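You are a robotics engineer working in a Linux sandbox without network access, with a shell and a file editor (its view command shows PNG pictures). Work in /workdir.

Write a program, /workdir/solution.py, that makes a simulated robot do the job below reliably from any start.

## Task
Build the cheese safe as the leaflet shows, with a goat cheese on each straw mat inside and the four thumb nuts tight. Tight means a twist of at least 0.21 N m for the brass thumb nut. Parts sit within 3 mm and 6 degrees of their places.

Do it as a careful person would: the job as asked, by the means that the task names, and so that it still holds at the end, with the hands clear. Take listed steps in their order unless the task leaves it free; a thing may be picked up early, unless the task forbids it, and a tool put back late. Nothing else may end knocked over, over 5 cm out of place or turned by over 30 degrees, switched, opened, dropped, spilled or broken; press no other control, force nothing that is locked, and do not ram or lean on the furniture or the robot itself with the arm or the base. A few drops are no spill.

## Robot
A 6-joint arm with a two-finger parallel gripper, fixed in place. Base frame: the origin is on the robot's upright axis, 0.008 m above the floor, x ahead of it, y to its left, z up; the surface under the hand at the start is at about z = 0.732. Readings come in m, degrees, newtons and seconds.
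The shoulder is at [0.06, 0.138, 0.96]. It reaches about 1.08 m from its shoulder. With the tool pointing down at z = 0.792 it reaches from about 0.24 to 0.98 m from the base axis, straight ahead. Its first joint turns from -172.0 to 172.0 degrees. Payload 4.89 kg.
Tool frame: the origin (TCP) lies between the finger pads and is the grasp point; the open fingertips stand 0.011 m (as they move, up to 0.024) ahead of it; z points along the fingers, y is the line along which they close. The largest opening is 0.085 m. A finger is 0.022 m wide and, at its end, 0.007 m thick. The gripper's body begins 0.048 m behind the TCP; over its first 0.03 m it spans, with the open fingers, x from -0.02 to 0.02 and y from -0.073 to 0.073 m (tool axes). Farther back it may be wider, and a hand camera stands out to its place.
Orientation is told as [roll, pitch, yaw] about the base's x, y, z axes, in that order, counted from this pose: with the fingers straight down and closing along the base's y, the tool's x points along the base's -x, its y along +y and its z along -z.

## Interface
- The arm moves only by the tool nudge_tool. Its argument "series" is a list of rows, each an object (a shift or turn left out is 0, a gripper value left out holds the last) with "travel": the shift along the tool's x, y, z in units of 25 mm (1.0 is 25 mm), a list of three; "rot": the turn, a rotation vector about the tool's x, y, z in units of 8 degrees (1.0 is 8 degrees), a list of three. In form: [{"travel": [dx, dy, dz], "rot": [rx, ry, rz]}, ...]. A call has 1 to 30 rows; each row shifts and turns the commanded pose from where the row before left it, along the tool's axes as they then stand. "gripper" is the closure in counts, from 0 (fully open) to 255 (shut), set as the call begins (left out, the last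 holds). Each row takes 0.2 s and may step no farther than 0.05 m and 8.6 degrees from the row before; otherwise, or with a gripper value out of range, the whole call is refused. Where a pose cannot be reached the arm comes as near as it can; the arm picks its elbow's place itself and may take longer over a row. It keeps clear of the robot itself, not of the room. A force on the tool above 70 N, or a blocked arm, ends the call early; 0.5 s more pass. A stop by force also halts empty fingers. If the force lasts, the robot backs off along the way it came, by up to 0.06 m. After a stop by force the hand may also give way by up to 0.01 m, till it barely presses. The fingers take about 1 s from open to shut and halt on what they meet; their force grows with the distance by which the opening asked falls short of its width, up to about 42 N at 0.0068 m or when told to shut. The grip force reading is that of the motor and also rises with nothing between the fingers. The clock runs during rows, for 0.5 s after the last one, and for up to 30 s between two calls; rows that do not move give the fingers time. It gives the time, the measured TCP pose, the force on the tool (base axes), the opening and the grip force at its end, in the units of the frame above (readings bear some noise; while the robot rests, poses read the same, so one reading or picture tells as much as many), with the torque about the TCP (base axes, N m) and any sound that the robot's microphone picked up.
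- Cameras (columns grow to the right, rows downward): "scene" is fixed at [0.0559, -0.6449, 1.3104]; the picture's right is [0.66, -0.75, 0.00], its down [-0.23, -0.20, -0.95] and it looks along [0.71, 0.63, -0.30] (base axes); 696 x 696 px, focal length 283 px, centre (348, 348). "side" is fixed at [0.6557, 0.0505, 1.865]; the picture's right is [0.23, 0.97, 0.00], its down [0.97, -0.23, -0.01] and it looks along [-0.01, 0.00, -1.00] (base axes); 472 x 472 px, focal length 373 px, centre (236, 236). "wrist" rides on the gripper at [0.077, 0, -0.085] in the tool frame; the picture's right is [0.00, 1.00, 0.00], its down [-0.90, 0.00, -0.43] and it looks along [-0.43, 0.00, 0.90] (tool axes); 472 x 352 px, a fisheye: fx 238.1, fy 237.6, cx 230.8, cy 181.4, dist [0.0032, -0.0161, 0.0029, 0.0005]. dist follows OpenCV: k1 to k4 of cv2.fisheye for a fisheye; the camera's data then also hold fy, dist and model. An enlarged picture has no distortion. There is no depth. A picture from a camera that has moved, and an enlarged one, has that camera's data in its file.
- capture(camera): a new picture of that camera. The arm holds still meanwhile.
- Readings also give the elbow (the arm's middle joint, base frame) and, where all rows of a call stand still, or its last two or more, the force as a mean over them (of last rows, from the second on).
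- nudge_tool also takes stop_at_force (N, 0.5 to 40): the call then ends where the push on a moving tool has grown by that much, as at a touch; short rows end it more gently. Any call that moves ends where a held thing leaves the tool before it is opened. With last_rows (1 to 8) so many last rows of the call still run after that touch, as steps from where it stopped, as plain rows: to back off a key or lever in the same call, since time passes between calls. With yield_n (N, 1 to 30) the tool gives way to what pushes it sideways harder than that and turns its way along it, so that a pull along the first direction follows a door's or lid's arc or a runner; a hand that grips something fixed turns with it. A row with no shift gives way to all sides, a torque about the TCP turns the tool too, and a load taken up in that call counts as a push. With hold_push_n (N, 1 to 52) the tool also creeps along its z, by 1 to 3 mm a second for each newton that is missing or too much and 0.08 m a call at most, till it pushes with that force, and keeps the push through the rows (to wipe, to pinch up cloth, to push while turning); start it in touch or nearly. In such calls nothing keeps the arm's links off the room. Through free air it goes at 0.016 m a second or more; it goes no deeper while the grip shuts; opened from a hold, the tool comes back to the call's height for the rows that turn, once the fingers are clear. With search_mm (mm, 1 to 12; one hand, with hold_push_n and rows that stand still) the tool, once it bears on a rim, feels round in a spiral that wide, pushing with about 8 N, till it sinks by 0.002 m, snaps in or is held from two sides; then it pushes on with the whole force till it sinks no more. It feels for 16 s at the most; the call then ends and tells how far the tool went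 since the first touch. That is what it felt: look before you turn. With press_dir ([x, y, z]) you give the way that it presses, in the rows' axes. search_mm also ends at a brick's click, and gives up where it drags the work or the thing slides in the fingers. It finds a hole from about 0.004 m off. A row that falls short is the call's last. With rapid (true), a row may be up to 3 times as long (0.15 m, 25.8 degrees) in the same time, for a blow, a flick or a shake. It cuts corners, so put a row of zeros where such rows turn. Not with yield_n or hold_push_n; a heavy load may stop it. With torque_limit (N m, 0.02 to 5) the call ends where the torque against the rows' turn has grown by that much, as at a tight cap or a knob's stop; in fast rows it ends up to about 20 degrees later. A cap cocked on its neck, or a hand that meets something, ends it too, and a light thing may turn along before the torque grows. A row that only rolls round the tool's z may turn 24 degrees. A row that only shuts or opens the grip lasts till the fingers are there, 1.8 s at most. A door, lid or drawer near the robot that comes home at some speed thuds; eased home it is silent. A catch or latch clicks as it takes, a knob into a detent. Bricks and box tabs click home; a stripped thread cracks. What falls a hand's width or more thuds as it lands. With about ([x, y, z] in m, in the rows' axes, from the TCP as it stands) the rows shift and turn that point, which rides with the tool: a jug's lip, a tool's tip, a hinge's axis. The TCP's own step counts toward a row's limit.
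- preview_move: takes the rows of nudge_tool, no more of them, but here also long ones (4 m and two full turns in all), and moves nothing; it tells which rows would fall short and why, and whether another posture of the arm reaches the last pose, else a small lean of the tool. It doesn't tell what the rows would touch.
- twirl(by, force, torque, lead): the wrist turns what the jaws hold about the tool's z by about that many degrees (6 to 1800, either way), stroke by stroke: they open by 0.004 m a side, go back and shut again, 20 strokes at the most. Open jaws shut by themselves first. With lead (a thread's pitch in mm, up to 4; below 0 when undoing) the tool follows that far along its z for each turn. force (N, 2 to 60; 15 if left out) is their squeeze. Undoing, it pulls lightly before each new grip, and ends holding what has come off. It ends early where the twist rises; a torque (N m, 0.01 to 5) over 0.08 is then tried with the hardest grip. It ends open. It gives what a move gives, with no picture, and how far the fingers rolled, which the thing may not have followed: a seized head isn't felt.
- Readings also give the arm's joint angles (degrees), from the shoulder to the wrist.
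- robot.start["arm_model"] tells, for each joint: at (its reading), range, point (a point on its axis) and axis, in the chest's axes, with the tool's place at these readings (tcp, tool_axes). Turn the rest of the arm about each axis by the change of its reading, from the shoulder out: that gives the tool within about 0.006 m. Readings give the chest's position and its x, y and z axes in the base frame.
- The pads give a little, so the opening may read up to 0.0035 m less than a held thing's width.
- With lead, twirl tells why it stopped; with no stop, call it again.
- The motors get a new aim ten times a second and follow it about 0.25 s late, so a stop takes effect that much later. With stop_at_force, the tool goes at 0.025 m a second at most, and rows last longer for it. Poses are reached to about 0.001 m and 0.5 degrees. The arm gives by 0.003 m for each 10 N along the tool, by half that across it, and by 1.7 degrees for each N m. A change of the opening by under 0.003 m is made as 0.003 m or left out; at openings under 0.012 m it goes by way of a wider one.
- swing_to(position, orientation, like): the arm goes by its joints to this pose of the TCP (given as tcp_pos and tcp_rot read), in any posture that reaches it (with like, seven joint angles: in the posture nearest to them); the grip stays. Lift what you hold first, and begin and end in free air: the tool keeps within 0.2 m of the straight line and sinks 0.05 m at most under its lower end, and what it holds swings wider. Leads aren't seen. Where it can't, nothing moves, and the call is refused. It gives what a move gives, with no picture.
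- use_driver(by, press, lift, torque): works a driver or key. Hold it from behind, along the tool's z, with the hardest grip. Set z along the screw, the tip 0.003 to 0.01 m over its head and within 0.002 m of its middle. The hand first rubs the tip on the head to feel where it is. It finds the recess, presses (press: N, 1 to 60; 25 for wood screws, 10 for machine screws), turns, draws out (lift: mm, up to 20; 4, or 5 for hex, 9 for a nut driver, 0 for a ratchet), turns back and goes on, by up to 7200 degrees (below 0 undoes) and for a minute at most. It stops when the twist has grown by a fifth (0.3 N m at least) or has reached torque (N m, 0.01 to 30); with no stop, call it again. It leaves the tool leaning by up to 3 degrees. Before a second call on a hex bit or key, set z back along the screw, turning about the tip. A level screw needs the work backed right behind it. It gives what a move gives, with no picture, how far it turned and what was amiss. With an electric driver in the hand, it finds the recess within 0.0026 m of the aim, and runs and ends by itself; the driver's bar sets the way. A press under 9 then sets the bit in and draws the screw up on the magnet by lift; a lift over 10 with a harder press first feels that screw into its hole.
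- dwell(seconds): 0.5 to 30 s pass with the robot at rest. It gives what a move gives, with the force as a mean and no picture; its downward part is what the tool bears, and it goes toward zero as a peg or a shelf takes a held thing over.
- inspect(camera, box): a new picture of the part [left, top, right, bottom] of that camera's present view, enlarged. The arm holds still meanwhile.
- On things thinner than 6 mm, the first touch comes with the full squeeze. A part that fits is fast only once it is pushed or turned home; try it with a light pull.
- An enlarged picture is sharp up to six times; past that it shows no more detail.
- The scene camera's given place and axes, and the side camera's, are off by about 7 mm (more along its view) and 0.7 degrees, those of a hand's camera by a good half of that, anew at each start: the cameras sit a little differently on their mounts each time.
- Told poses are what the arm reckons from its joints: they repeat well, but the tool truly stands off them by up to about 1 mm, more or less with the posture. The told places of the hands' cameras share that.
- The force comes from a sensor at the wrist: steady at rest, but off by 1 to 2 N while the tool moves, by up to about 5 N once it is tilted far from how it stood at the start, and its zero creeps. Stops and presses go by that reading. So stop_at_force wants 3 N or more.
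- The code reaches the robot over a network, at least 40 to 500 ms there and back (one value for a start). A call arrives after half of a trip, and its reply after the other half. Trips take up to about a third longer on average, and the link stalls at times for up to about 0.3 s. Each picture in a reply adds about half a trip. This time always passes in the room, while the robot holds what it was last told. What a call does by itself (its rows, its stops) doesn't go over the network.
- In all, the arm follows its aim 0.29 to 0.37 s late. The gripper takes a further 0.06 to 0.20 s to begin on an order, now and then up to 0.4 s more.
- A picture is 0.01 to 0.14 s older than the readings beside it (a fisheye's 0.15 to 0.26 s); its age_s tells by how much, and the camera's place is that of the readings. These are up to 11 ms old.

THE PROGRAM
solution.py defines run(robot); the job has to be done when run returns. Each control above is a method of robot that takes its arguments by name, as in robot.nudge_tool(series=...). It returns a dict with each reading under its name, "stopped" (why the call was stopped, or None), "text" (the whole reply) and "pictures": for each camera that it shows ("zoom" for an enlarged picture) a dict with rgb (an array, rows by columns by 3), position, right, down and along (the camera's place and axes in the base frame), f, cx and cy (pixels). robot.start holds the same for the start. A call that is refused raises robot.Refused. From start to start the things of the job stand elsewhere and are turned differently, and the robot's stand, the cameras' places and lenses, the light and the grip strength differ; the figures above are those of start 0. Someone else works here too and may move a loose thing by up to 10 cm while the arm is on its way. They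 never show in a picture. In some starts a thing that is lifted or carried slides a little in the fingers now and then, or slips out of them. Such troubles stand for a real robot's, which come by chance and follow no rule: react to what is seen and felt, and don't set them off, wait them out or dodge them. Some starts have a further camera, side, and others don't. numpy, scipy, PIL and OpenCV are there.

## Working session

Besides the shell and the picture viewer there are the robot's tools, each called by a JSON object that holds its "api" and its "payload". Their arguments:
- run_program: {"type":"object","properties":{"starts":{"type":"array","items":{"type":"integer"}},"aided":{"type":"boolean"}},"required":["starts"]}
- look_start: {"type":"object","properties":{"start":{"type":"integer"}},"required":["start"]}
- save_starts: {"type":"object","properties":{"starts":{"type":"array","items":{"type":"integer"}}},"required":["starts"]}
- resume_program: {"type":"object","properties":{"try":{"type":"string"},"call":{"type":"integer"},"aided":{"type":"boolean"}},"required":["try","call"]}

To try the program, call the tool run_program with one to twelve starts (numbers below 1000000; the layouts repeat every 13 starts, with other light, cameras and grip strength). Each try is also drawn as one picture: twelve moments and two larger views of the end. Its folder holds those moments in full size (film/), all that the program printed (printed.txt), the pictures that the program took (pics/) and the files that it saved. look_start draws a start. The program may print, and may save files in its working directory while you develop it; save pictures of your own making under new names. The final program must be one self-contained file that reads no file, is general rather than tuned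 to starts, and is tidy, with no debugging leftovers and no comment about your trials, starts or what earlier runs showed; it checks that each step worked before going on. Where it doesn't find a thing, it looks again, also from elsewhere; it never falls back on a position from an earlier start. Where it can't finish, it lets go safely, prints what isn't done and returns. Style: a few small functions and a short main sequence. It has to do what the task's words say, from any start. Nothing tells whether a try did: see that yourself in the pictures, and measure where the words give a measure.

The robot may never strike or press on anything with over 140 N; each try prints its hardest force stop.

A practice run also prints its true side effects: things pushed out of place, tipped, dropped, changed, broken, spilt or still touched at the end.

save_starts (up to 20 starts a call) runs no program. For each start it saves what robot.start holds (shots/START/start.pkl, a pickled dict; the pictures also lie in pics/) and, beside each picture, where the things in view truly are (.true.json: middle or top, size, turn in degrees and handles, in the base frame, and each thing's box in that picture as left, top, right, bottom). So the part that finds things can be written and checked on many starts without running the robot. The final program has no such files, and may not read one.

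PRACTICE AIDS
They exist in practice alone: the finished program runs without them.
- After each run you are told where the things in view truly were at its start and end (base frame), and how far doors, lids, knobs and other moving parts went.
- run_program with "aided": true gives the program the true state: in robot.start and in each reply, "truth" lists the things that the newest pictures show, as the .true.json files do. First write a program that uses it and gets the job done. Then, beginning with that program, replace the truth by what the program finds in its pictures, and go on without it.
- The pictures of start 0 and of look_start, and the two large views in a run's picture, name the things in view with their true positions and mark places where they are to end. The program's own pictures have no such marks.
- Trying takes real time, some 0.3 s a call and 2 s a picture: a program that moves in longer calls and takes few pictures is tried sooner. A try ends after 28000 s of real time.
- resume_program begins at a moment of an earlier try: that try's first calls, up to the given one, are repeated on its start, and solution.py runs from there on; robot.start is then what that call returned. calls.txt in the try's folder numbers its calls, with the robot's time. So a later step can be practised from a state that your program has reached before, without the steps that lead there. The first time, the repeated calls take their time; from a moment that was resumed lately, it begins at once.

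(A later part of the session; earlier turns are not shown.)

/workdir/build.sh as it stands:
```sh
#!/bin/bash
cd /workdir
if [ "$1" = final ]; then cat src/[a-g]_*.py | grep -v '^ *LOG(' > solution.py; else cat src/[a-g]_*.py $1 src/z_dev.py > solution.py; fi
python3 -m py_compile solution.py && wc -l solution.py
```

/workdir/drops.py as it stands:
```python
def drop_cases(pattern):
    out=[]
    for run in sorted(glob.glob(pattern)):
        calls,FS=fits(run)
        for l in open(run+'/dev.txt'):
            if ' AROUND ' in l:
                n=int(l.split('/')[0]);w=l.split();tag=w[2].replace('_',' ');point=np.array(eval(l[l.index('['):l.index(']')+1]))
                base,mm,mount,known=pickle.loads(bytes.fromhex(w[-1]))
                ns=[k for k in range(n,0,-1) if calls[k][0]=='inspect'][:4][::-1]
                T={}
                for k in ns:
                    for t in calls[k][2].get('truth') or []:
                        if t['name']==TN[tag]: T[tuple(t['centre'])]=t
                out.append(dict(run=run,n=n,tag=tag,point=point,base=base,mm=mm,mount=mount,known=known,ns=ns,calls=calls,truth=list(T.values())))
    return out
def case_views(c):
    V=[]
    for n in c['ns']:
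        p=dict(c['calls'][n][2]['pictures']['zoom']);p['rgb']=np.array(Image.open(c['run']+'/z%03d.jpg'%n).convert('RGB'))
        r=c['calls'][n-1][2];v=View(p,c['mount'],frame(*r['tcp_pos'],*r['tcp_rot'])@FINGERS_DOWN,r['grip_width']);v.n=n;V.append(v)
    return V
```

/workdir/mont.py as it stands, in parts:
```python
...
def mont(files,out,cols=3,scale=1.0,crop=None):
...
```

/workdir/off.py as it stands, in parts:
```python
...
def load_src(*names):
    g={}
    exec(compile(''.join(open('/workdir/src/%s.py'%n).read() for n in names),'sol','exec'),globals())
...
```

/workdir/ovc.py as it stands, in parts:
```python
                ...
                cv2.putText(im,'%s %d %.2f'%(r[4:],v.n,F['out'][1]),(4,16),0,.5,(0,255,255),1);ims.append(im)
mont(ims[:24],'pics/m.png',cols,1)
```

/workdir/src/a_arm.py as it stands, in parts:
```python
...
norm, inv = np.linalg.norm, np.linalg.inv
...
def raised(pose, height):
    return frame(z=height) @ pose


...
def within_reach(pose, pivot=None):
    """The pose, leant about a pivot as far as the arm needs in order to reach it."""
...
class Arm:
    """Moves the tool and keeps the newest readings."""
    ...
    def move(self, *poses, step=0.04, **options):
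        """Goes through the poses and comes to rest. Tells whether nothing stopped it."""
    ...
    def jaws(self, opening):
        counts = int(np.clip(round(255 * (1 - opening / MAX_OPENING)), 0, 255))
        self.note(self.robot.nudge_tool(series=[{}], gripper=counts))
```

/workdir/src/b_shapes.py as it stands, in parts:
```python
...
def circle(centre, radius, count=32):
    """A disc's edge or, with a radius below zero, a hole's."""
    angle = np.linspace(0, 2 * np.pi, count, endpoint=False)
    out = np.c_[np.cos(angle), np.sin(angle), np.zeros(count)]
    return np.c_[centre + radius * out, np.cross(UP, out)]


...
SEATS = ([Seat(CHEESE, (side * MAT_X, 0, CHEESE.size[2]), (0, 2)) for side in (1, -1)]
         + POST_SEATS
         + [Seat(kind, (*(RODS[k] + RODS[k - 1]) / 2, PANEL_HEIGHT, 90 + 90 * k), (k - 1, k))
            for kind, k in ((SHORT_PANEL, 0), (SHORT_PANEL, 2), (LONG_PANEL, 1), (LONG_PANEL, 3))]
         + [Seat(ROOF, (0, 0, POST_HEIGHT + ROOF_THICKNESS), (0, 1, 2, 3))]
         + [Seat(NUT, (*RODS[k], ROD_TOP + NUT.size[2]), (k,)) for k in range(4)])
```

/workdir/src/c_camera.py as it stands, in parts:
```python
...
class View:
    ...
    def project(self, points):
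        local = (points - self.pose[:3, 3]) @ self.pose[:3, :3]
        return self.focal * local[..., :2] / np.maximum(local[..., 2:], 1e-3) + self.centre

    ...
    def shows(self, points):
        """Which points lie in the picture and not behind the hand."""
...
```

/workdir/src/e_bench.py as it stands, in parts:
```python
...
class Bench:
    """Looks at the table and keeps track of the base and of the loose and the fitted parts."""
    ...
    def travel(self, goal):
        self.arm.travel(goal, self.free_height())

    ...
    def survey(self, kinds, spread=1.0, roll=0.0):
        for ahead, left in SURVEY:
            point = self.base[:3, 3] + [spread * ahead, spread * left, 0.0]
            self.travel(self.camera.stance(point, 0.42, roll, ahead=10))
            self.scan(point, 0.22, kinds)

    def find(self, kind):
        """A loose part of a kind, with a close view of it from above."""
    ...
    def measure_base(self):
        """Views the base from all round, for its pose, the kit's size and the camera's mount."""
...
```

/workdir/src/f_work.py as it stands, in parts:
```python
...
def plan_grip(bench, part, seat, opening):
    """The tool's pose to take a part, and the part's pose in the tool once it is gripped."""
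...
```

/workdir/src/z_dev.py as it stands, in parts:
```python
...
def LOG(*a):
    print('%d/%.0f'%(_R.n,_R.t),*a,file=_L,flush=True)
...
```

```bash
cd /workdir && for r in runs/0*; do if grep -q 'left the tool' $r/dev.txt 2>/dev/null; then echo == $r; grep -v -e ' spot ' -e ' grip ' -e ' down ' $r/dev.txt | grep -B2 -A2 'left the tool' | cut -c1-170 | grep -v -e AROUND -e TROUBLE; fi; done
```

```text
== runs/013_start1
73/153  shut 0.0505 0.05074830624360012 6.3 [ 0.7 -0.3  1.3]
76/159  corners (1,) (0.00 0.09 0.00 | 0.00 0.00 -0.01) 0.85
77/163       [nudge_tool] STOP ['heard: thud', 'stopped in row 20: the held thing left the tool; the commanded pose is now the measured one']
== runs/013_start5
84/184  take post (650.82 213.55 850.84 | -0.62 0.42 -38.96) (0.07 -0.03 0.11 | -0.62 0.42 -0.21) 0.75 0.98 TRUE [0.65, 0.213, 0.797] yaw -39.0 tilt 0 z [0.742, 0.851]
87/191  shut 0.0255 0.025689048790873453 23.2 [0.2 0.  0.5]
89/195       [nudge_tool] STOP ['heard: thud', 'stopped in row 6: the held thing left the tool; the commanded pose is now the measured one']
== runs/014_start1
60/131  take cheese (889.25 93.43 775.20 | -0.55 -0.86 -0.02) (-0.24 0.31 -0.58 | -0.55 -0.86 -0.02) 0.87 1.00 TRUE [0.89, 0.094, 0.759] yaw 94.0 tilt 0 z [0.743, 0.775]
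63/136  shut 0.0505 0.05075481304835324 6.3 [ 0.4 -0.2  0.8]
65/140       [nudge_tool] STOP ['heard: thud', 'stopped in row 6: the held thing left the tool; the commanded pose is now the measured one']
85/178  take cheese (889.28 88.19 775.58 | -0.12 -1.69 -0.02) (-0.54 0.25 -0.12 | -0.12 -1.69 -0.02) 0.98 1.00 TRUE [0.891, 0.089, 0.759] yaw 94.0 tilt 0 z [0.743, 0.775]
--
166/333  shut 0.0265 0.026235092231753167 25.8 [0.3 0.1 1.1]
169/339  corners (2,) (0.00 0.00 0.00 | -0.00 0.00 0.00) 0.00
178/359       [nudge_tool] STOP ['heard: thud', 'stopped in row 9: the held thing left the tool; the commanded pose is now the measured one']
186/375  take post (700.93 246.58 853.23 | -0.16 0.22 -44.35) (-0.13 -0.09 -0.31 | -0.16 0.22 -0.02) 0.99 0.99 TRUE [0.701, 0.247, 0.798] yaw -44.0 tilt 0 z [0.743, 0.854
== runs/014_start6
36/97  take cheese (446.45 -234.58 775.07 | -2.23 0.24 -0.02) (0.16 0.86 0.57 | -2.23 0.24 -0.02) 0.95 0.94 TRUE [0.447, -0.235, 0.758] yaw -150.0 tilt 0 z [0.741, 0.775]
39/102  shut 0.0525 0.05264621329738296 4.0 [-0.2  0.5  0.6]
41/107       [nudge_tool] STOP ['heard: thud', 'stopped in row 12: the held thing left the tool; the commanded pose is now the measured one']
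49/122  take cheese (863.46 35.00 774.64 | -0.29 -0.74 -0.03) (-0.45 0.05 -0.44 | -0.29 -0.74 -0.03) 1.00 1.00 TRUE [0.864, 0.035, 0.758] yaw 144.0 tilt 0 z [0.741, 0.775
--
137/298  take post (525.90 129.38 855.28 | 0.22 -0.23 -135.40) (0.06 0.10 0.04 | 0.22 -0.23 0.14) 1.00 1.00 TRUE [0.526, 0.13, 0.799] yaw -135.0 tilt 0 z [0.741, 0.856]
140/304  shut 0.0272 0.027212754388309286 23.9 [0.7 0.6 1.3]
142/308       [nudge_tool] STOP ['stopped in row 4: the held thing left the tool; the commanded pose is now the measured one']
150/320  take post (522.92 367.65 855.41 | 0.41 -0.18 138.48) (0.06 0.19 0.33 | 0.42 -0.18 -0.07) 0.99 1.00 TRUE [0.523, 0.368, 0.799] yaw 139.0 tilt 0 z [0.741, 0.856]
--
223/494    line 4 [[-0.02, 0.72, 4.03], [0.07, 0.62, 3.85]] [ 0.26 -0.11  0.2 ]
224/495    line 2.5 [[-0.16, -0.35, 2.63], [-0.07, -0.45, 2.46]] [ 0.26 -0.11  0.2 ]
226/504       [nudge_tool] STOP ['stopped in row 9: the held thing left the tool; the commanded pose is now the measured one']
== runs/015_start2
38/102  take cheese (385.85 159.63 775.32 | -0.25 0.26 -0.04) (-0.16 0.15 0.51 | -0.25 0.26 -0.04) 1.00 1.00 TRUE [0.386, 0.16, 0.759] yaw 16.0 tilt 0 z [0.744, 0.775]
41/108  shut 0.0493 0.04936033291653176 3.8 [0.3 0.  0.4]
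43/114       [nudge_tool] STOP ['heard: thud', 'stopped in row 15: the held thing left the tool; the commanded pose is now the measured one']
47/120  sight base (-0.07 -0.02 -0.34 | -0.01 0.07 -0.04) 0.97 TRUE [0.577, 0.391, 0.816] yaw -83.0 tilt 0 z [0.744, 0.888]
== runs/017_start1
66/144  take cheese (431.87 -142.35 775.73 | -1.13 -1.80 -0.01) (-0.82 0.39 -0.17 | -1.13 -1.80 -0.01) 1.00 1.00 TRUE [0.433, -0.142, 0.759] yaw -67.0 tilt 0 z [0.743, 0.
69/149  shut 0.0508 0.050754283022173614 4.4 [0.2 0.5 0.6]
70/151       [nudge_tool] STOP ['stopped in row 6: the held thing left the tool; the commanded pose is now the measured one']
70/151 DROP cheese (431.40 -143.10 797.80 | -179.90 0.40 150.30)
--
82/175  take cheese (889.11 93.29 775.13 | -0.15 -0.67 -0.03) (-0.25 0.04 -0.60 | -0.15 -0.67 -0.03) 0.92 1.00 TRUE [0.89, 0.094, 0.759] yaw 94.0 tilt 0 z [0.743, 0.775]
85/180  shut 0.0505 0.050754283022173614 3.8 [0.4 0.  1.2]
87/185       [nudge_tool] STOP ['heard: thud', 'stopped in row 14: the held thing left the tool; the commanded pose is now the measured one']
87/185 DROP cheese (684.50 134.60 914.10 | 180.00 0.00 166.90)
== runs/017_start6
73/166  take cheese (863.78 35.03 774.76 | -1.08 -0.32 -0.02) (-0.18 0.38 -0.29 | -1.08 -0.32 -0.01) 0.90 0.94 TRUE [0.864, 0.035, 0.758] yaw 144.0 tilt 0 z [0.741, 0.775
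76/172  shut 0.0525 0.052640591182089705 5.6 [0.1 0.3 0.4]
78/180       [nudge_tool] STOP ['stopped in row 22: the held thing left the tool; the commanded pose is now the measured one']
78/180 DROP cheese (667.50 22.20 813.30 | -179.40 -0.20 -104.10)
== runs/018_start10
393/933  take thumb nut (507.08 186.66 759.91 | 0.20 0.18 0.00) (0.11 -0.09 -0.25 | 0.20 0.18 0.00) 1.00 1.00 TRUE [0.507, 0.187, 0.752] yaw -1.0 tilt 0 z [0.744, 0.76]
396/939  shut 0.0244 0.02377583374139133 32.6 [ 0.7  0.1 -0.1]
398/943       [nudge_tool] STOP ['stopped in row 5: the held thing left the tool; the commanded pose is now the measured one']
398/943 DROP thumb nut (506.20 187.50 933.70 | -179.90 -0.10 -150.00)
--
433/1144  take thumb nut (484.94 239.53 755.89 | -0.50 0.51 0.01) (-0.21 -0.14 -2.95 | -0.50 0.51 0.00) 0.87 0.74 TRUE [0.486, 0.24, 0.752] yaw 63.0 tilt 180 z [0.744, 0.
436/1150  shut 0.0244 0.02377583374139133 32.6 [ 0.2  0.3 -0.1]
438/1155       [nudge_tool] STOP ['heard: thud', 'stopped in row 6: the held thing left the tool; the commanded pose is now the measured one']
438/1155 DROP thumb nut (516.20 230.50 933.60 | -179.90 -0.20 -178.90)
== runs/018_start4
358/788  take roof (777.44 6.91 743.08 | 0.19 -0.11 13.08) (-0.11 -0.00 0.13 | 0.21 -0.08 -0.02) 1.00 1.00 TRUE [0.778, 0.007, 0.754] yaw 13.0 tilt 0 z [0.733, 0.774]
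361/793  shut 0.0139 0.013616118941670282 37.5 [-0.8 -1.5  0. ]
362/795       [nudge_tool] STOP ['stopped in row 6: the held thing left the tool; the commanded pose is now the measured one']
362/795 DROP roof (777.40 7.40 798.90 | -179.60 -0.10 -167.10)
== runs/018_start5
90/196  take post (650.00 213.24 851.94 | 0.06 0.91 -38.77) (-0.25 -0.15 0.94 | 0.06 0.91 -0.00) 0.86 0.98 TRUE [0.65, 0.213, 0.797] yaw -39.0 tilt 0 z [0.742, 0.851]
93/202  shut 0.0255 0.025730013747265933 22.6 [ 0.4 -0.5  0.4]
95/207       [nudge_tool] STOP ['heard: thud', 'stopped in row 12: the held thing left the tool; the commanded pose is now the measured one']
95/207 DROP post (708.80 117.50 1012.90 | -179.90 0.00 89.30)
== runs/019_start12
286/585  take thumb nut (539.22 -1.72 748.21 | 0.01 0.02 0.00) (-0.27 -0.28 -0.02 | 0.01 0.02 0.00) 0.90 1.00 TRUE [0.54, -0.001, 0.739] yaw -170.0 tilt 0 z [0.731, 0.748
289/590  shut 0.0256 0.025646827144542087 30.7 [-0.5 -0.8  0.5]
290/592       [nudge_tool] STOP ['stopped in row 5: the held thing left the tool; the commanded pose is now the measured one']
== runs/019_start3
54/130  take cheese (294.29 91.08 772.99 | -0.03 -0.03 -0.03) (-0.20 0.17 -0.53 | -0.03 -0.03 -0.03) 0.98 1.00 TRUE [0.295, 0.091, 0.757] yaw -43.0 tilt 0 z [0.74, 0.773]
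57/136  shut 0.0515 0.05227619619543181 6.1 [-1.3  0.5  3.2]
59/143       [nudge_tool] STOP ['heard: thud', 'stopped in row 19: the held thing left the tool; the commanded pose is now the measured one']
59/143 DROP cheese (607.00 328.40 934.10 | -179.90 -9.90 95.60)
--
245/514  take roof (730.16 -68.21 749.77 | -0.08 -0.03 99.37) (-0.24 -0.09 -0.03 | -0.06 -0.03 0.05) 1.00 1.00 TRUE [0.73, -0.068, 0.761] yaw -81.0 tilt 0 z [0.74, 0.782]
248/520  shut 0.0145 0.014030390628992634 40.5 [-0.5 -0.5  0.2]
250/524       [nudge_tool] STOP ['heard: thud', 'stopped in row 10: the held thing left the tool; the commanded pose is now the measured one']
== runs/019_start6
250/546  take long panel (780.50 304.08 862.84 | 0.11 0.11 74.73) (0.07 -0.25 0.01 | 0.12 0.11 0.05) 0.91 0.84 TRUE [0.781, 0.304, 0.806] yaw -105.0 tilt 0 z [0.749, 0.86
253/552  shut 0.0065 0.006283906741922437 22.7 [-0.1 -0.9  0.8]
254/554       [nudge_tool] STOP ['stopped in row 6: the held thing left the tool; the commanded pose is now the measured one']
```

```bash
cd /workdir && cat mont.py && cat > t_dm.py <<'E'
exec(open('off.py').read());load_src('a_arm','b_shapes','c_camera','d_spot');exec(open('drops.py').read())
from mont import mont
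C=drop_cases('runs/019_*')
for i,c in enumerate(C):
    T=sorted(c['truth'],key=lambda t:(t['tilt']<3,norm(np.array(t['centre'][:2])-c['point'][:2])))
    print(i,c['run'][9:],c['tag'],[(np.round((np.array(t['centre'])-c['point'])*1e3).astype(int).tolist(),t['yaw'],t['tilt']) for t in T[:2]])
print(C[0]['truth'][0]);V=case_views(C[0]);print([v.rgb.shape for v in V],[v.focal for v in V])
E
python3 t_dm.py; python3 -c "import cv2;print(cv2.__version__, hasattr(cv2,'createLineSegmentDetector'))"
```

```text
import sys
from PIL import Image
def mont(files,out,cols=3,scale=1.0,crop=None):
    ims=[Image.open(f).convert('RGB') if isinstance(f,str) else Image.fromarray(f) for f in files]
    if crop: ims=[i.crop(crop) for i in ims]
    ims=[i.resize((int(i.width*scale),int(i.height*scale)),Image.LANCZOS) for i in ims]
    w=max(i.width for i in ims);h=max(i.height for i in ims)
    rows=(len(ims)+cols-1)//cols
    M=Image.new('RGB',(w*cols,h*rows))
    for k,i in enumerate(ims): M.paste(i,((k%cols)*w,(k//cols)*h))
    M.save(out)
if __name__=='__main__':
    mont(sys.argv[4:],sys.argv[1],int(sys.argv[2]),float(sys.argv[3]))
0 start1 short panel [([65, 75, 81], -147.0, 0), ([135, 91, 63], -129.0, 0)]
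1 start1 short panel [([134, 19, 19], 163.0, 83), ([79, 305, 18], -148.0, 102)]
2 start1 long panel [([95, 72, 63], -129.0, 4), ([138, 53, 63], -129.0, 0)]
3 start1 long panel [([75, 71, 72], -116.0, 27), ([121, 192, 63], -129.0, 4)]
4 start1 thumb nut [([-101, -32, 13], -166.0, 90), ([-84, 86, 8], -64.0, 0)]
5 start1 thumb nut [([-3, -37, 13], -166.0, 90), ([-48, 163, 8], -55.0, 180)]
6 start1 roof [([0, 1, 20], 152.0, 0)]
7 start11 post [([-112, 104, 14], -137.0, 90), ([-70, -153, 75], -94.0, 0)]
8 start11 short panel [([19, 32, 65], -95.0, 0), ([63, 39, 65], -95.0, 0)]
9 start11 short panel [([-10, 94, 65], -95.0, 4), ([36, 94, 65], -95.0, 0)]
10 start11 long panel [([110, 55, 71], -65.0, 20), ([204, 167, 65], -95.0, 0)]
11 start11 long panel [([-42, -21, 71], -67.0, 19), ([86, -29, 17], -130.0, 105)]
12 start11 thumb nut [([-140, 54, 14], 11.0, 90), ([56, 77, 9], 157.0, 0)]
13 start11 thumb nut [([-97, 233, 14], 11.0, 90), ([-29, 1, 9], 122.0, 0)]
14 start11 roof [([23, 11, 111], -124.0, 36)]
15 start12 post [([-10, -24, 13], 4.0, 90), ([14, -226, 74], -84.0, 0)]
16 start12 short panel [([-2, 18, 63], -61.0, 4), ([36, 30, 63], -61.0, 0)]
17 start12 short panel [([-28, 108, 61], 7.0, 45), ([-42, 310, 63], -61.0, 4)]
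18 start12 long panel [([28, 21, 63], -61.0, 0), ([64, 46, 63], -61.0, 0)]
19 start12 long panel [([12, 121, 46], -6.0, 36), ([-20, 223, 63], -61.0, 4)]
20 start12 thumb nut [([1, 0, 8], -166.0, 0), ([10, 288, 8], 10.0, 0)]
21 start12 thumb nut [([-53, 82, 8], 33.0, 0), ([-114, 181, 8], 52.0, 0)]
22 start12 roof [([21, -54, 169], 52.0, 0)]
23 start2 short panel [([-73, 3, 4], -64.0, 90), ([39, 53, 62], -64.0, 0)]
24 start2 short panel [([67, -35, 21], 88.0, 90), ([-95, 125, 4], -64.0, 90)]
25 start2 long panel [([53, 88, 62], -64.0, 4), ([80, 133, 62], -64.0, 0)]
26 start2 long panel [([-32, 14, 62], -64.0, 4), ([8, 40, 62], -64.0, 4)]
27 start2 thumb nut [([-33, 9, 9], 124.0, 0), ([111, -21, 9], 109.0, 0)]
28 start2 thumb nut [([-82, 393, 14], -106.0, 90), ([209, 130, 9], 50.0, 0)]
29 start2 roof [([4, -75, 94], -82.0, 50)]
30 start3 short panel [([-1, 37, 65], -72.0, 0), ([40, 52, 65], -72.0, 0)]
31 start3 short panel [([-18, 86, 49], -109.0, 62), ([-22, 232, 65], -72.0, 0)]
32 start3 long panel [([-9, 18, 65], -72.0, 4), ([34, 38, 65], -72.0, 0)]
33 start3 long panel [([92, -91, 21], 82.0, 90), ([-15, 182, 65], -72.0, 4)]
34 start3 thumb nut [([-83, -144, 12], -38.0, 41), ([-134, -64, 9], -175.0, 0)]
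35 start3 thumb nut [([-98, 33, 12], -38.0, 41), ([-335, 555, -726], -91.0, 90)]
36 start3 roof [([10, -32, 21], -66.0, 0)]
37 start6 short panel [([6, 59, 57], -165.0, 0), ([44, 168, 65], -105.0, 0)]
38 start6 short panel [([2, 5, 65], -105.0, 0), ([-37, -105, 57], -165.0, 0)]
39 start6 long panel [([10, 21, 65], -105.0, 4), ([50, 13, 65], -105.0, 0)]
40 start6 long panel [([43, 142, 65], -105.0, 4), ([13, 175, 65], -105.0, 4)]
41 start6 thumb nut [([-2, -156, 28], 28.0, 180), ([-60, 18, 9], 79.0, 0)]
42 start6 thumb nut [([42, 19, 28], 28.0, 180), ([-25, 166, 9], 87.0, 0)]
43 start6 roof [([-3, -114, 106], -131.0, 62)]
44 start7 short panel [([-31, 56, 44], -114.0, 109), ([-9, 161, 57], -107.0, 3)]
45 start7 short panel [([-58, 56, 57], -107.0, 3), ([-80, -49, 44], -114.0, 109)]
46 start7 long panel [([2, 103, 57], -107.0, 4), ([32, 79, 57], -108.0, 0)]
47 start7 long panel [([-44, 126, 68], -117.0, 24), ([-47, 248, 57], -107.0, 4)]
48 start7 thumb nut []
49 start7 thumb nut []
50 start7 roof []
51 start9 short panel [([38, -13, 24], -125.0, 92), ([24, 118, 61], -76.0, 4)]
52 start9 short panel [([-64, -44, 61], -76.0, 4), ([-50, -175, 24], -125.0, 92)]
53 start9 long panel [([23, 71, 71], -83.0, 0), ([149, 323, 61], -76.0, 0)]
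54 start9 long panel [([115, -118, 14], 99.0, 80), ([-104, 74, 71], -83.0, 0)]
55 start9 thumb nut [([-81, -111, 12], 29.0, 90), ([-72, 68, 8], 124.0, 0)]
56 start9 thumb nut []
57 start9 roof []
{'name': 'short mesh panel', 'centre': [0.787, 0.294, 0.824], 'size': [0.116, 0.006, 0.11], 'yaw': -147.0, 'tilt': 0, 'foot_top_z': [0.769, 0.879]}
[(472, 472, 3), (472, 472, 3), (472, 472, 3), (472, 472, 3)] [193.1, 192.6, 192.8, 193.6]
4.12.0 True
```

```bash
cd /workdir && cat > t_dm.py <<'E'
exec(open('off.py').read());load_src('a_arm','b_shapes','c_camera','d_spot');exec(open('drops.py').read())
from mont import mont
C=drop_cases('runs/019_*');ims=[]
for i in map(int,sys.argv[1:]):
    c=C[i];V=case_views(c);T=sorted(c['truth'],key=lambda t:(t['tilt']<5,norm(np.array(t['centre'][:2])-c['point'][:2])))
    p=np.array(T[0]['centre']) if T else c['point']
    v=min(V,key=lambda v:norm(v.project(p)-236)+500*(not v.shows(p[None])[0]));im=v.rgb.astype(np.uint8).copy();cv2.circle(im,tuple(int(x) for x in v.project(p)),3,(255,0,255),-1)
    cv2.putText(im,'%d %s'%(i,c['tag']),(4,16),0,.55,(0,255,255),2);ims.append(im)
mont(ims,'pics/m.png',4,1)
E
python3 t_dm.py 1 3 7 10 11 14 17 19 24 31 33 44 51 53 54 29
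```

```text
(no output)
```

View /workdir/pics/m.png

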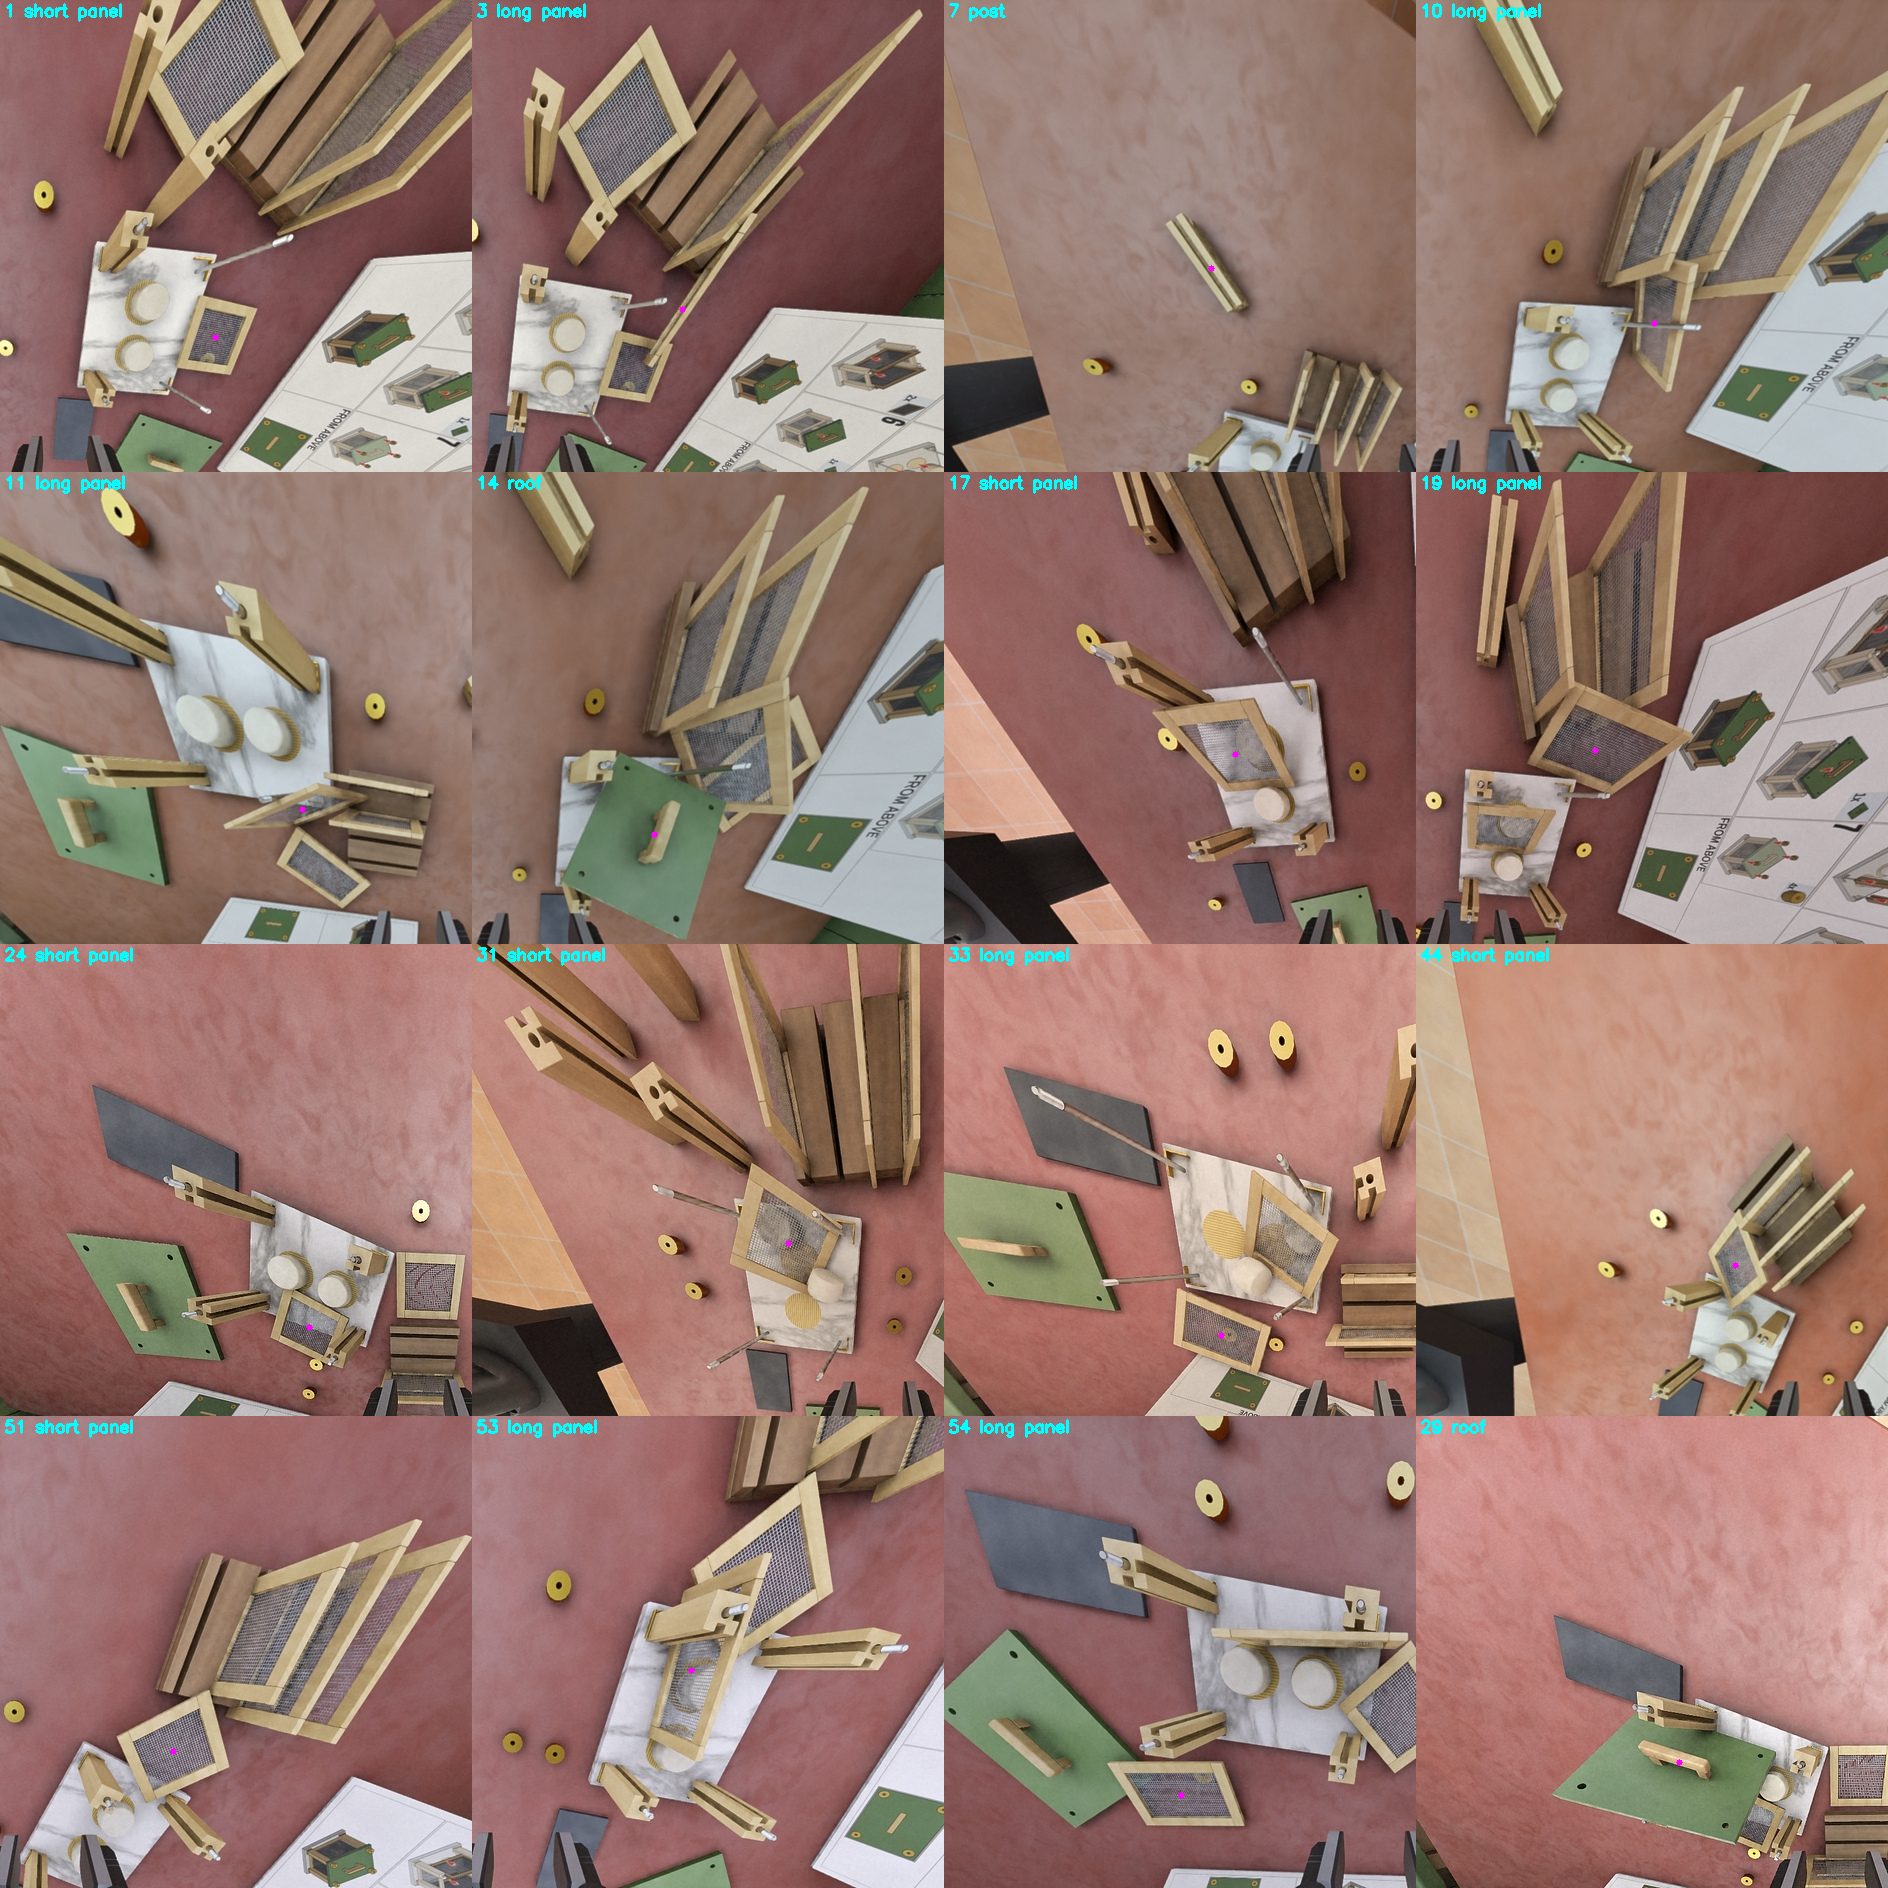

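```bash
cd /workdir && cat > src/x_mesh.py <<'E'
def run(robot):
    bench = Bench(Arm(robot));arm=bench.arm
    bench.measure_base()
    bench.survey({seat.kind for seat in SEATS})
    seat=SEATS[6];part,v=bench.find(seat.kind)
    tool,_=plan_grip(bench,part,seat,0.02)
    arm.jaws(0.02);bench.travel(within_reach(raised(tool,0.04)))
    for d in (0,0.02,0.03,0.038):
        LOG('free',arm.move(raised(tool,-d),step=0.005,stop_at_force=6))
        arm.jaws(0);LOG('depth',d,arm.opening,arm.squeeze,arm.force);arm.jaws(0.02)
    arm.move(raised(tool,0.05))
E
./build.sh src/x_mesh.py; python3 - <<'E'
import sys;sys.path.insert(0,'/workdir')
from mont import mont
import glob
mont(['/workdir/shots/%d/pics/000_side.png'%s for s in range(13) if glob.glob('/workdir/shots/%d/pics/000_side.png'%s)],'/workdir/pics/m.png',5,0.8)
E
```

```text
1063 solution.py
```

{"api": "run_program", "payload": {"starts": [7], "aided": true}}

```text
start 7: the program ran to its end; ended at 143 s after 48 calls; force stops 0; side effects: none; picture: runs/020_start7/film.png
truly, at the start (base frame, m): grooved post middle [0.419, 0.469, 0.791], turned -57.0 degrees; grooved post middle [0.35, 0.568, 0.791], turned 2.0 degrees; grooved post middle [0.367, 0.615, 0.791], turned -174.0 degrees; grooved post middle [0.38, 0.701, 0.791], turned 68.0 degrees; short mesh panel middle [0.489, 0.652, 0.798], turned -107.0 degrees; short mesh panel middle [0.526, 0.64, 0.798], turned -107.0 degrees; long mesh panel middle [0.563, 0.628, 0.798], turned -107.0 degrees; long mesh panel middle [0.6, 0.617, 0.798], turned -107.0 degrees; round goat cheese middle [0.72, 0.339, 0.755], turned 45.0 degrees; round goat cheese middle [0.377, 0.209, 0.755], turned -121.0 degrees; cheese safe roof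 middle [0.685, 0.167, 0.759], turned 77.0 degrees; brass thumb nut middle [0.318, 0.402, 0.748], turned -152.0 degrees; brass thumb nut middle [0.73, 0.554, 0.748], turned -53.0 degrees; brass thumb nut middle [0.372, 0.524, 0.748], turned 137.0 degrees; brass thumb nut middle [0.752, 0.427, 0.748], turned -51.0 degrees; cheese slate middle [0.496, 0.178, 0.744], turned -82.0 degrees
truly, at the end (base frame, m): grooved post middle [0.419, 0.469, 0.791], turned -57.0 degrees; grooved post middle [0.35, 0.568, 0.791], turned 2.0 degrees; grooved post middle [0.367, 0.615, 0.791], turned -174.0 degrees; grooved post middle [0.38, 0.701, 0.791], turned 68.0 degrees; short mesh panel middle [0.49, 0.652, 0.798], turned -107.0 degrees; short mesh panel middle [0.527, 0.64, 0.798], turned -107.0 degrees; long mesh panel middle [0.563, 0.628, 0.798], turned -107.0 degrees; long mesh panel middle [0.6, 0.617, 0.798], turned -107.0 degrees; round goat cheese middle [0.72, 0.339, 0.755], turned 45.0 degrees; round goat cheese middle [0.377, 0.209, 0.755], turned -121.0 degrees; cheese safe roof middle [0.685, 0.167, 0.759], turned 77.0 degrees; brass thumb nut middle [0.318, 0.402, 0.748], turned -152.0 degrees; brass thumb nut middle [0.73, 0.554, 0.748], turned -53.0 degrees; brass thumb nut middle [0.372, 0.524, 0.748], turned 137.0 degrees; brass thumb nut middle [0.752, 0.427, 0.748], turned -51.0 degrees; panel stand middle [0.545, 0.634, 0.753], turned -107.0 degrees
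```

View /workdir/pics/m.png

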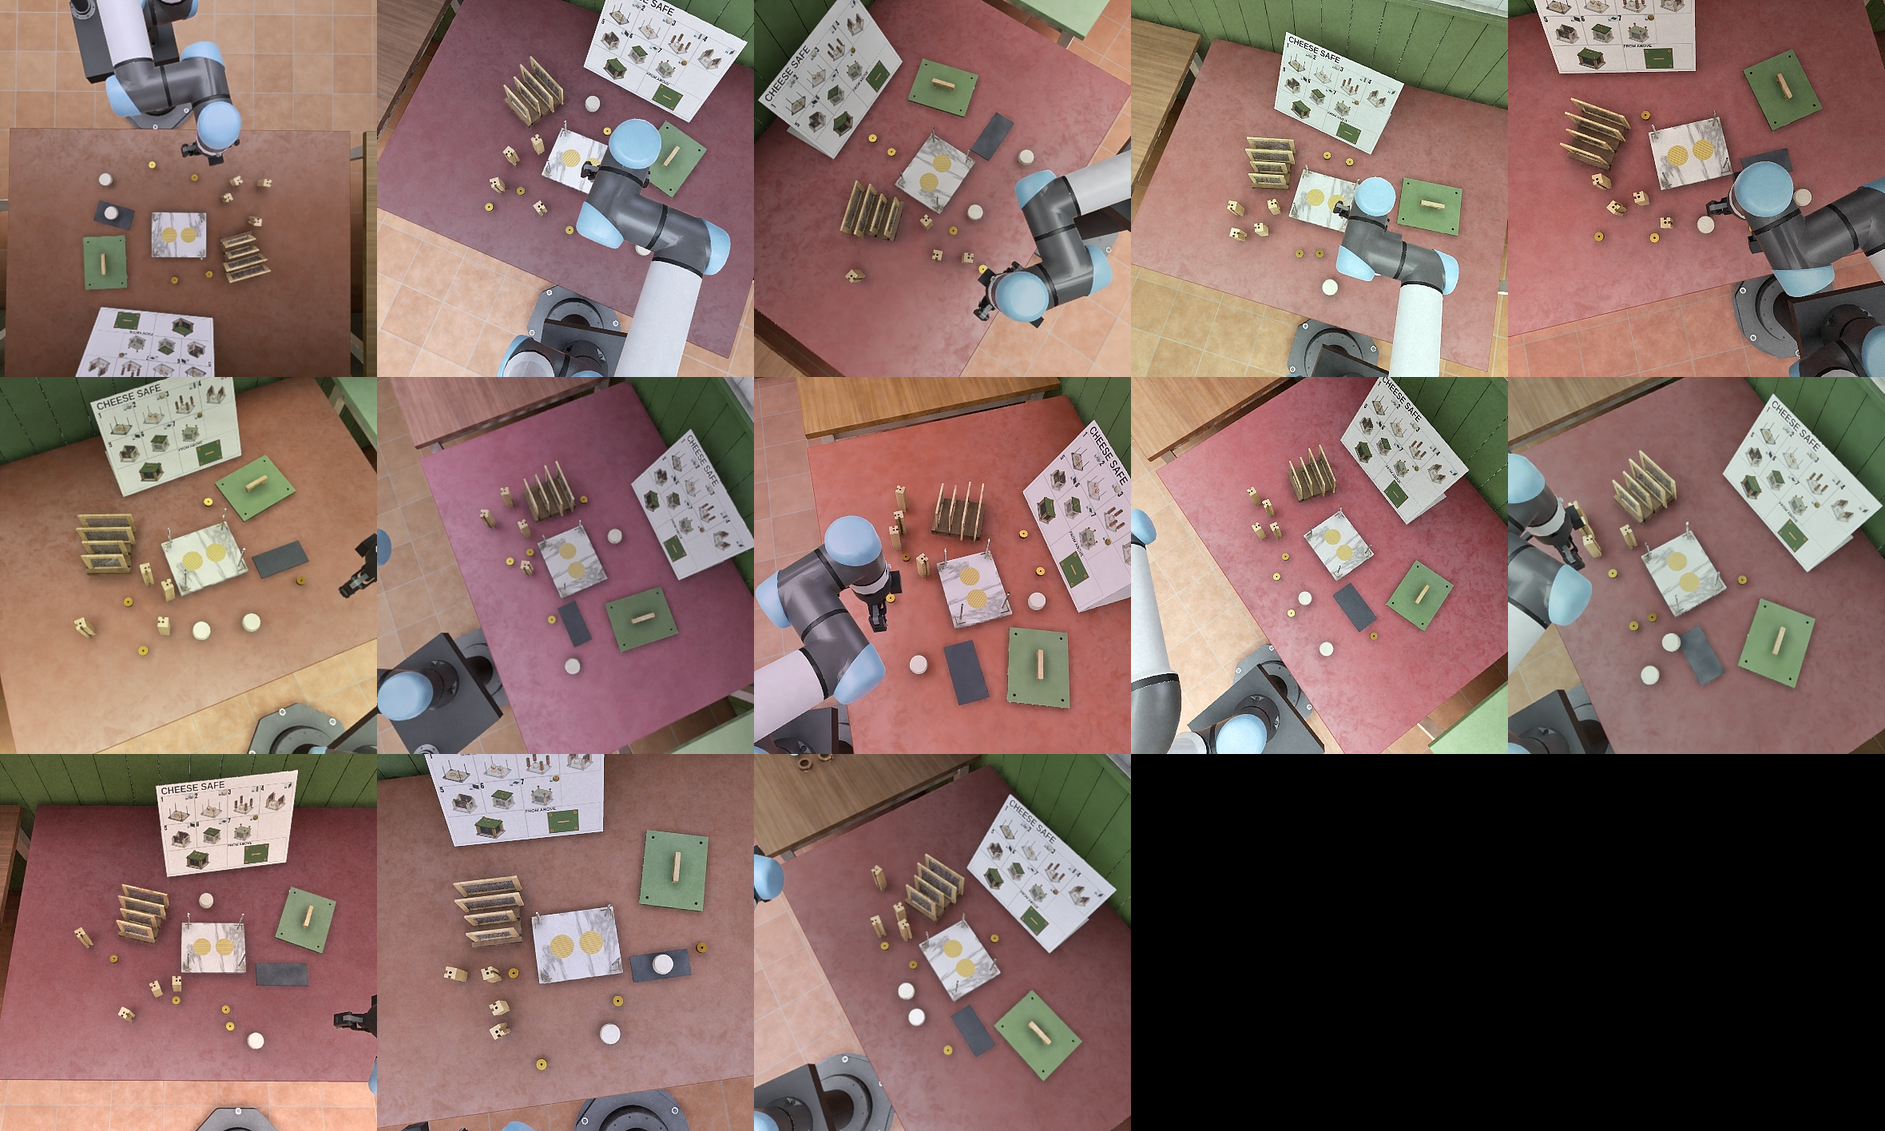

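```bash
cd /workdir && grep -e depth -e free runs/020_start7/dev.txt; python3 - <<'E'
import json
for s in (0,1,7,11):
    for t in json.load(open('/workdir/shots/%d/pics/000_side.true.json'%s))['things']:
        if t['name'] not in('grooved post','brass thumb nut','short mesh panel','round goat cheese'): print(s,t['name'],t['centre'],t['size'],t['yaw'],t['foot_top_z'])
E
```

```text
36/122 free True
37/124 depth 0 0.0056 33.8 [ 0.1 -0.1  0.3]
39/128 free True
40/130 depth 0.02 0.0056 33.9 [ 0.1 -0.1  0. ]
42/133 free False
43/135 depth 0.03 0.0056 33.8 [-0.5  0.   0.4]
45/138 free False
46/140 depth 0.038 0.0056 33.9 [-0.1  0.1  0.3]
0 long mesh panel [0.932, 0.194, 0.79] [0.145, 0.006, 0.102] -87.0 [0.739, 0.841]
0 long mesh panel [0.971, 0.196, 0.79] [0.145, 0.006, 0.102] -87.0 [0.739, 0.841]
0 cheese safe roof [0.834, -0.308, 0.75] [0.194, 0.157, 0.037] 170.0 [0.731, 0.769]
0 cheese safe base [0.793, -0.016, 0.8] [0.202, 0.165, 0.138] -103.0 [0.731, 0.869]
1 long mesh panel [0.89, 0.284, 0.806] [0.156, 0.006, 0.11] -129.0 [0.751, 0.861]
1 long mesh panel [0.923, 0.257, 0.806] [0.156, 0.006, 0.11] -129.0 [0.751, 0.861]
1 cheese safe roof [0.742, -0.191, 0.763] [0.21, 0.17, 0.04] 152.0 [0.743, 0.783]
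1 cheese slate [0.545, -0.093, 0.746] [0.155, 0.078, 0.007] -103.0 [0.743, 0.75]
7 long mesh panel [0.563, 0.628, 0.798] [0.143, 0.006, 0.101] -107.0 [0.748, 0.849]
7 long mesh panel [0.6, 0.617, 0.798] [0.143, 0.006, 0.101] -107.0 [0.748, 0.849]
7 cheese safe roof [0.685, 0.167, 0.759] [0.193, 0.156, 0.037] 77.0 [0.741, 0.778]
7 cheese slate [0.496, 0.178, 0.744] [0.151, 0.08, 0.007] -82.0 [0.74, 0.747]
11 long mesh panel [0.89, 0.29, 0.799] [0.16, 0.006, 0.112] -95.0 [0.742, 0.855]
11 long mesh panel [0.933, 0.286, 0.799] [0.16, 0.006, 0.112] -95.0 [0.742, 0.855]
11 cheese safe roof [0.893, -0.217, 0.755] [0.214, 0.173, 0.041] 161.0 [0.734, 0.775]
```

```bash
cd /workdir && python3 - <<'E'
import pickle
L=[e for e in pickle.load(open('runs/020_start7/log.pkl','rb')) if e[0]!='fit']
for n in range(35,49):
    r=L[n][2];print(n,r.get('tcp_pos'),r.get('tcp_rot'),r.get('force'),r.get('grip_width'),(r.get('stopped') or '')[:50])
E
```

```text
35 [0.4886, 0.648, 0.89] [0.0, -0.2, 72.5] [0.1, -0.3, 0.2] 0.0208 
36 [0.4884, 0.6468, 0.8495] [-0.1, -0.2, 72.5] [-0.1, -0.3, 0.6] 0.0208 
37 [0.4883, 0.6469, 0.8494] [-0.4, 0.1, 72.5] [0.1, -0.1, 0.3] 0.0056 
38 [0.4884, 0.6468, 0.8495] [-0.1, -0.2, 72.5] [0.1, 0.0, 0.4] 0.02 
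39 [0.4882, 0.6478, 0.8289] [0.0, 0.5, 72.5] [0.1, -0.1, 0.0] 0.02 
40 [0.4882, 0.6478, 0.8289] [0.0, 0.5, 72.5] [0.1, -0.1, 0.0] 0.0056 
41 [0.4882, 0.6478, 0.829] [0.0, 0.5, 72.5] [0.1, -0.1, 0.0] 0.02 
42 [0.4884, 0.6478, 0.8286] [-0.3, -0.1, 72.5] [0.0, -0.3, 0.4] 0.02 stopped in row 3: the force on the tool changed by
43 [0.4884, 0.6479, 0.8288] [-0.2, -0.1, 72.5] [-0.5, 0.0, 0.4] 0.0056 
44 [0.4884, 0.6479, 0.8288] [-0.2, -0.1, 72.5] [0.1, -0.1, -0.2] 0.02 
45 [0.489, 0.6482, 0.8283] [-0.4, -0.1, 72.4] [0.2, 0.0, 0.5] 0.02 stopped in row 3: the force on the tool changed by
46 [0.4889, 0.6482, 0.8285] [-0.2, -0.1, 72.5] [-0.1, 0.1, 0.3] 0.0056 
47 [0.4889, 0.6482, 0.8286] [-0.2, -0.1, 72.5] [0.2, -0.1, 0.1] 0.02 
48 [0.488, 0.6475, 0.899] [0.1, 0.0, 72.5] [0.4, -0.1, 0.0] 0.02 
```

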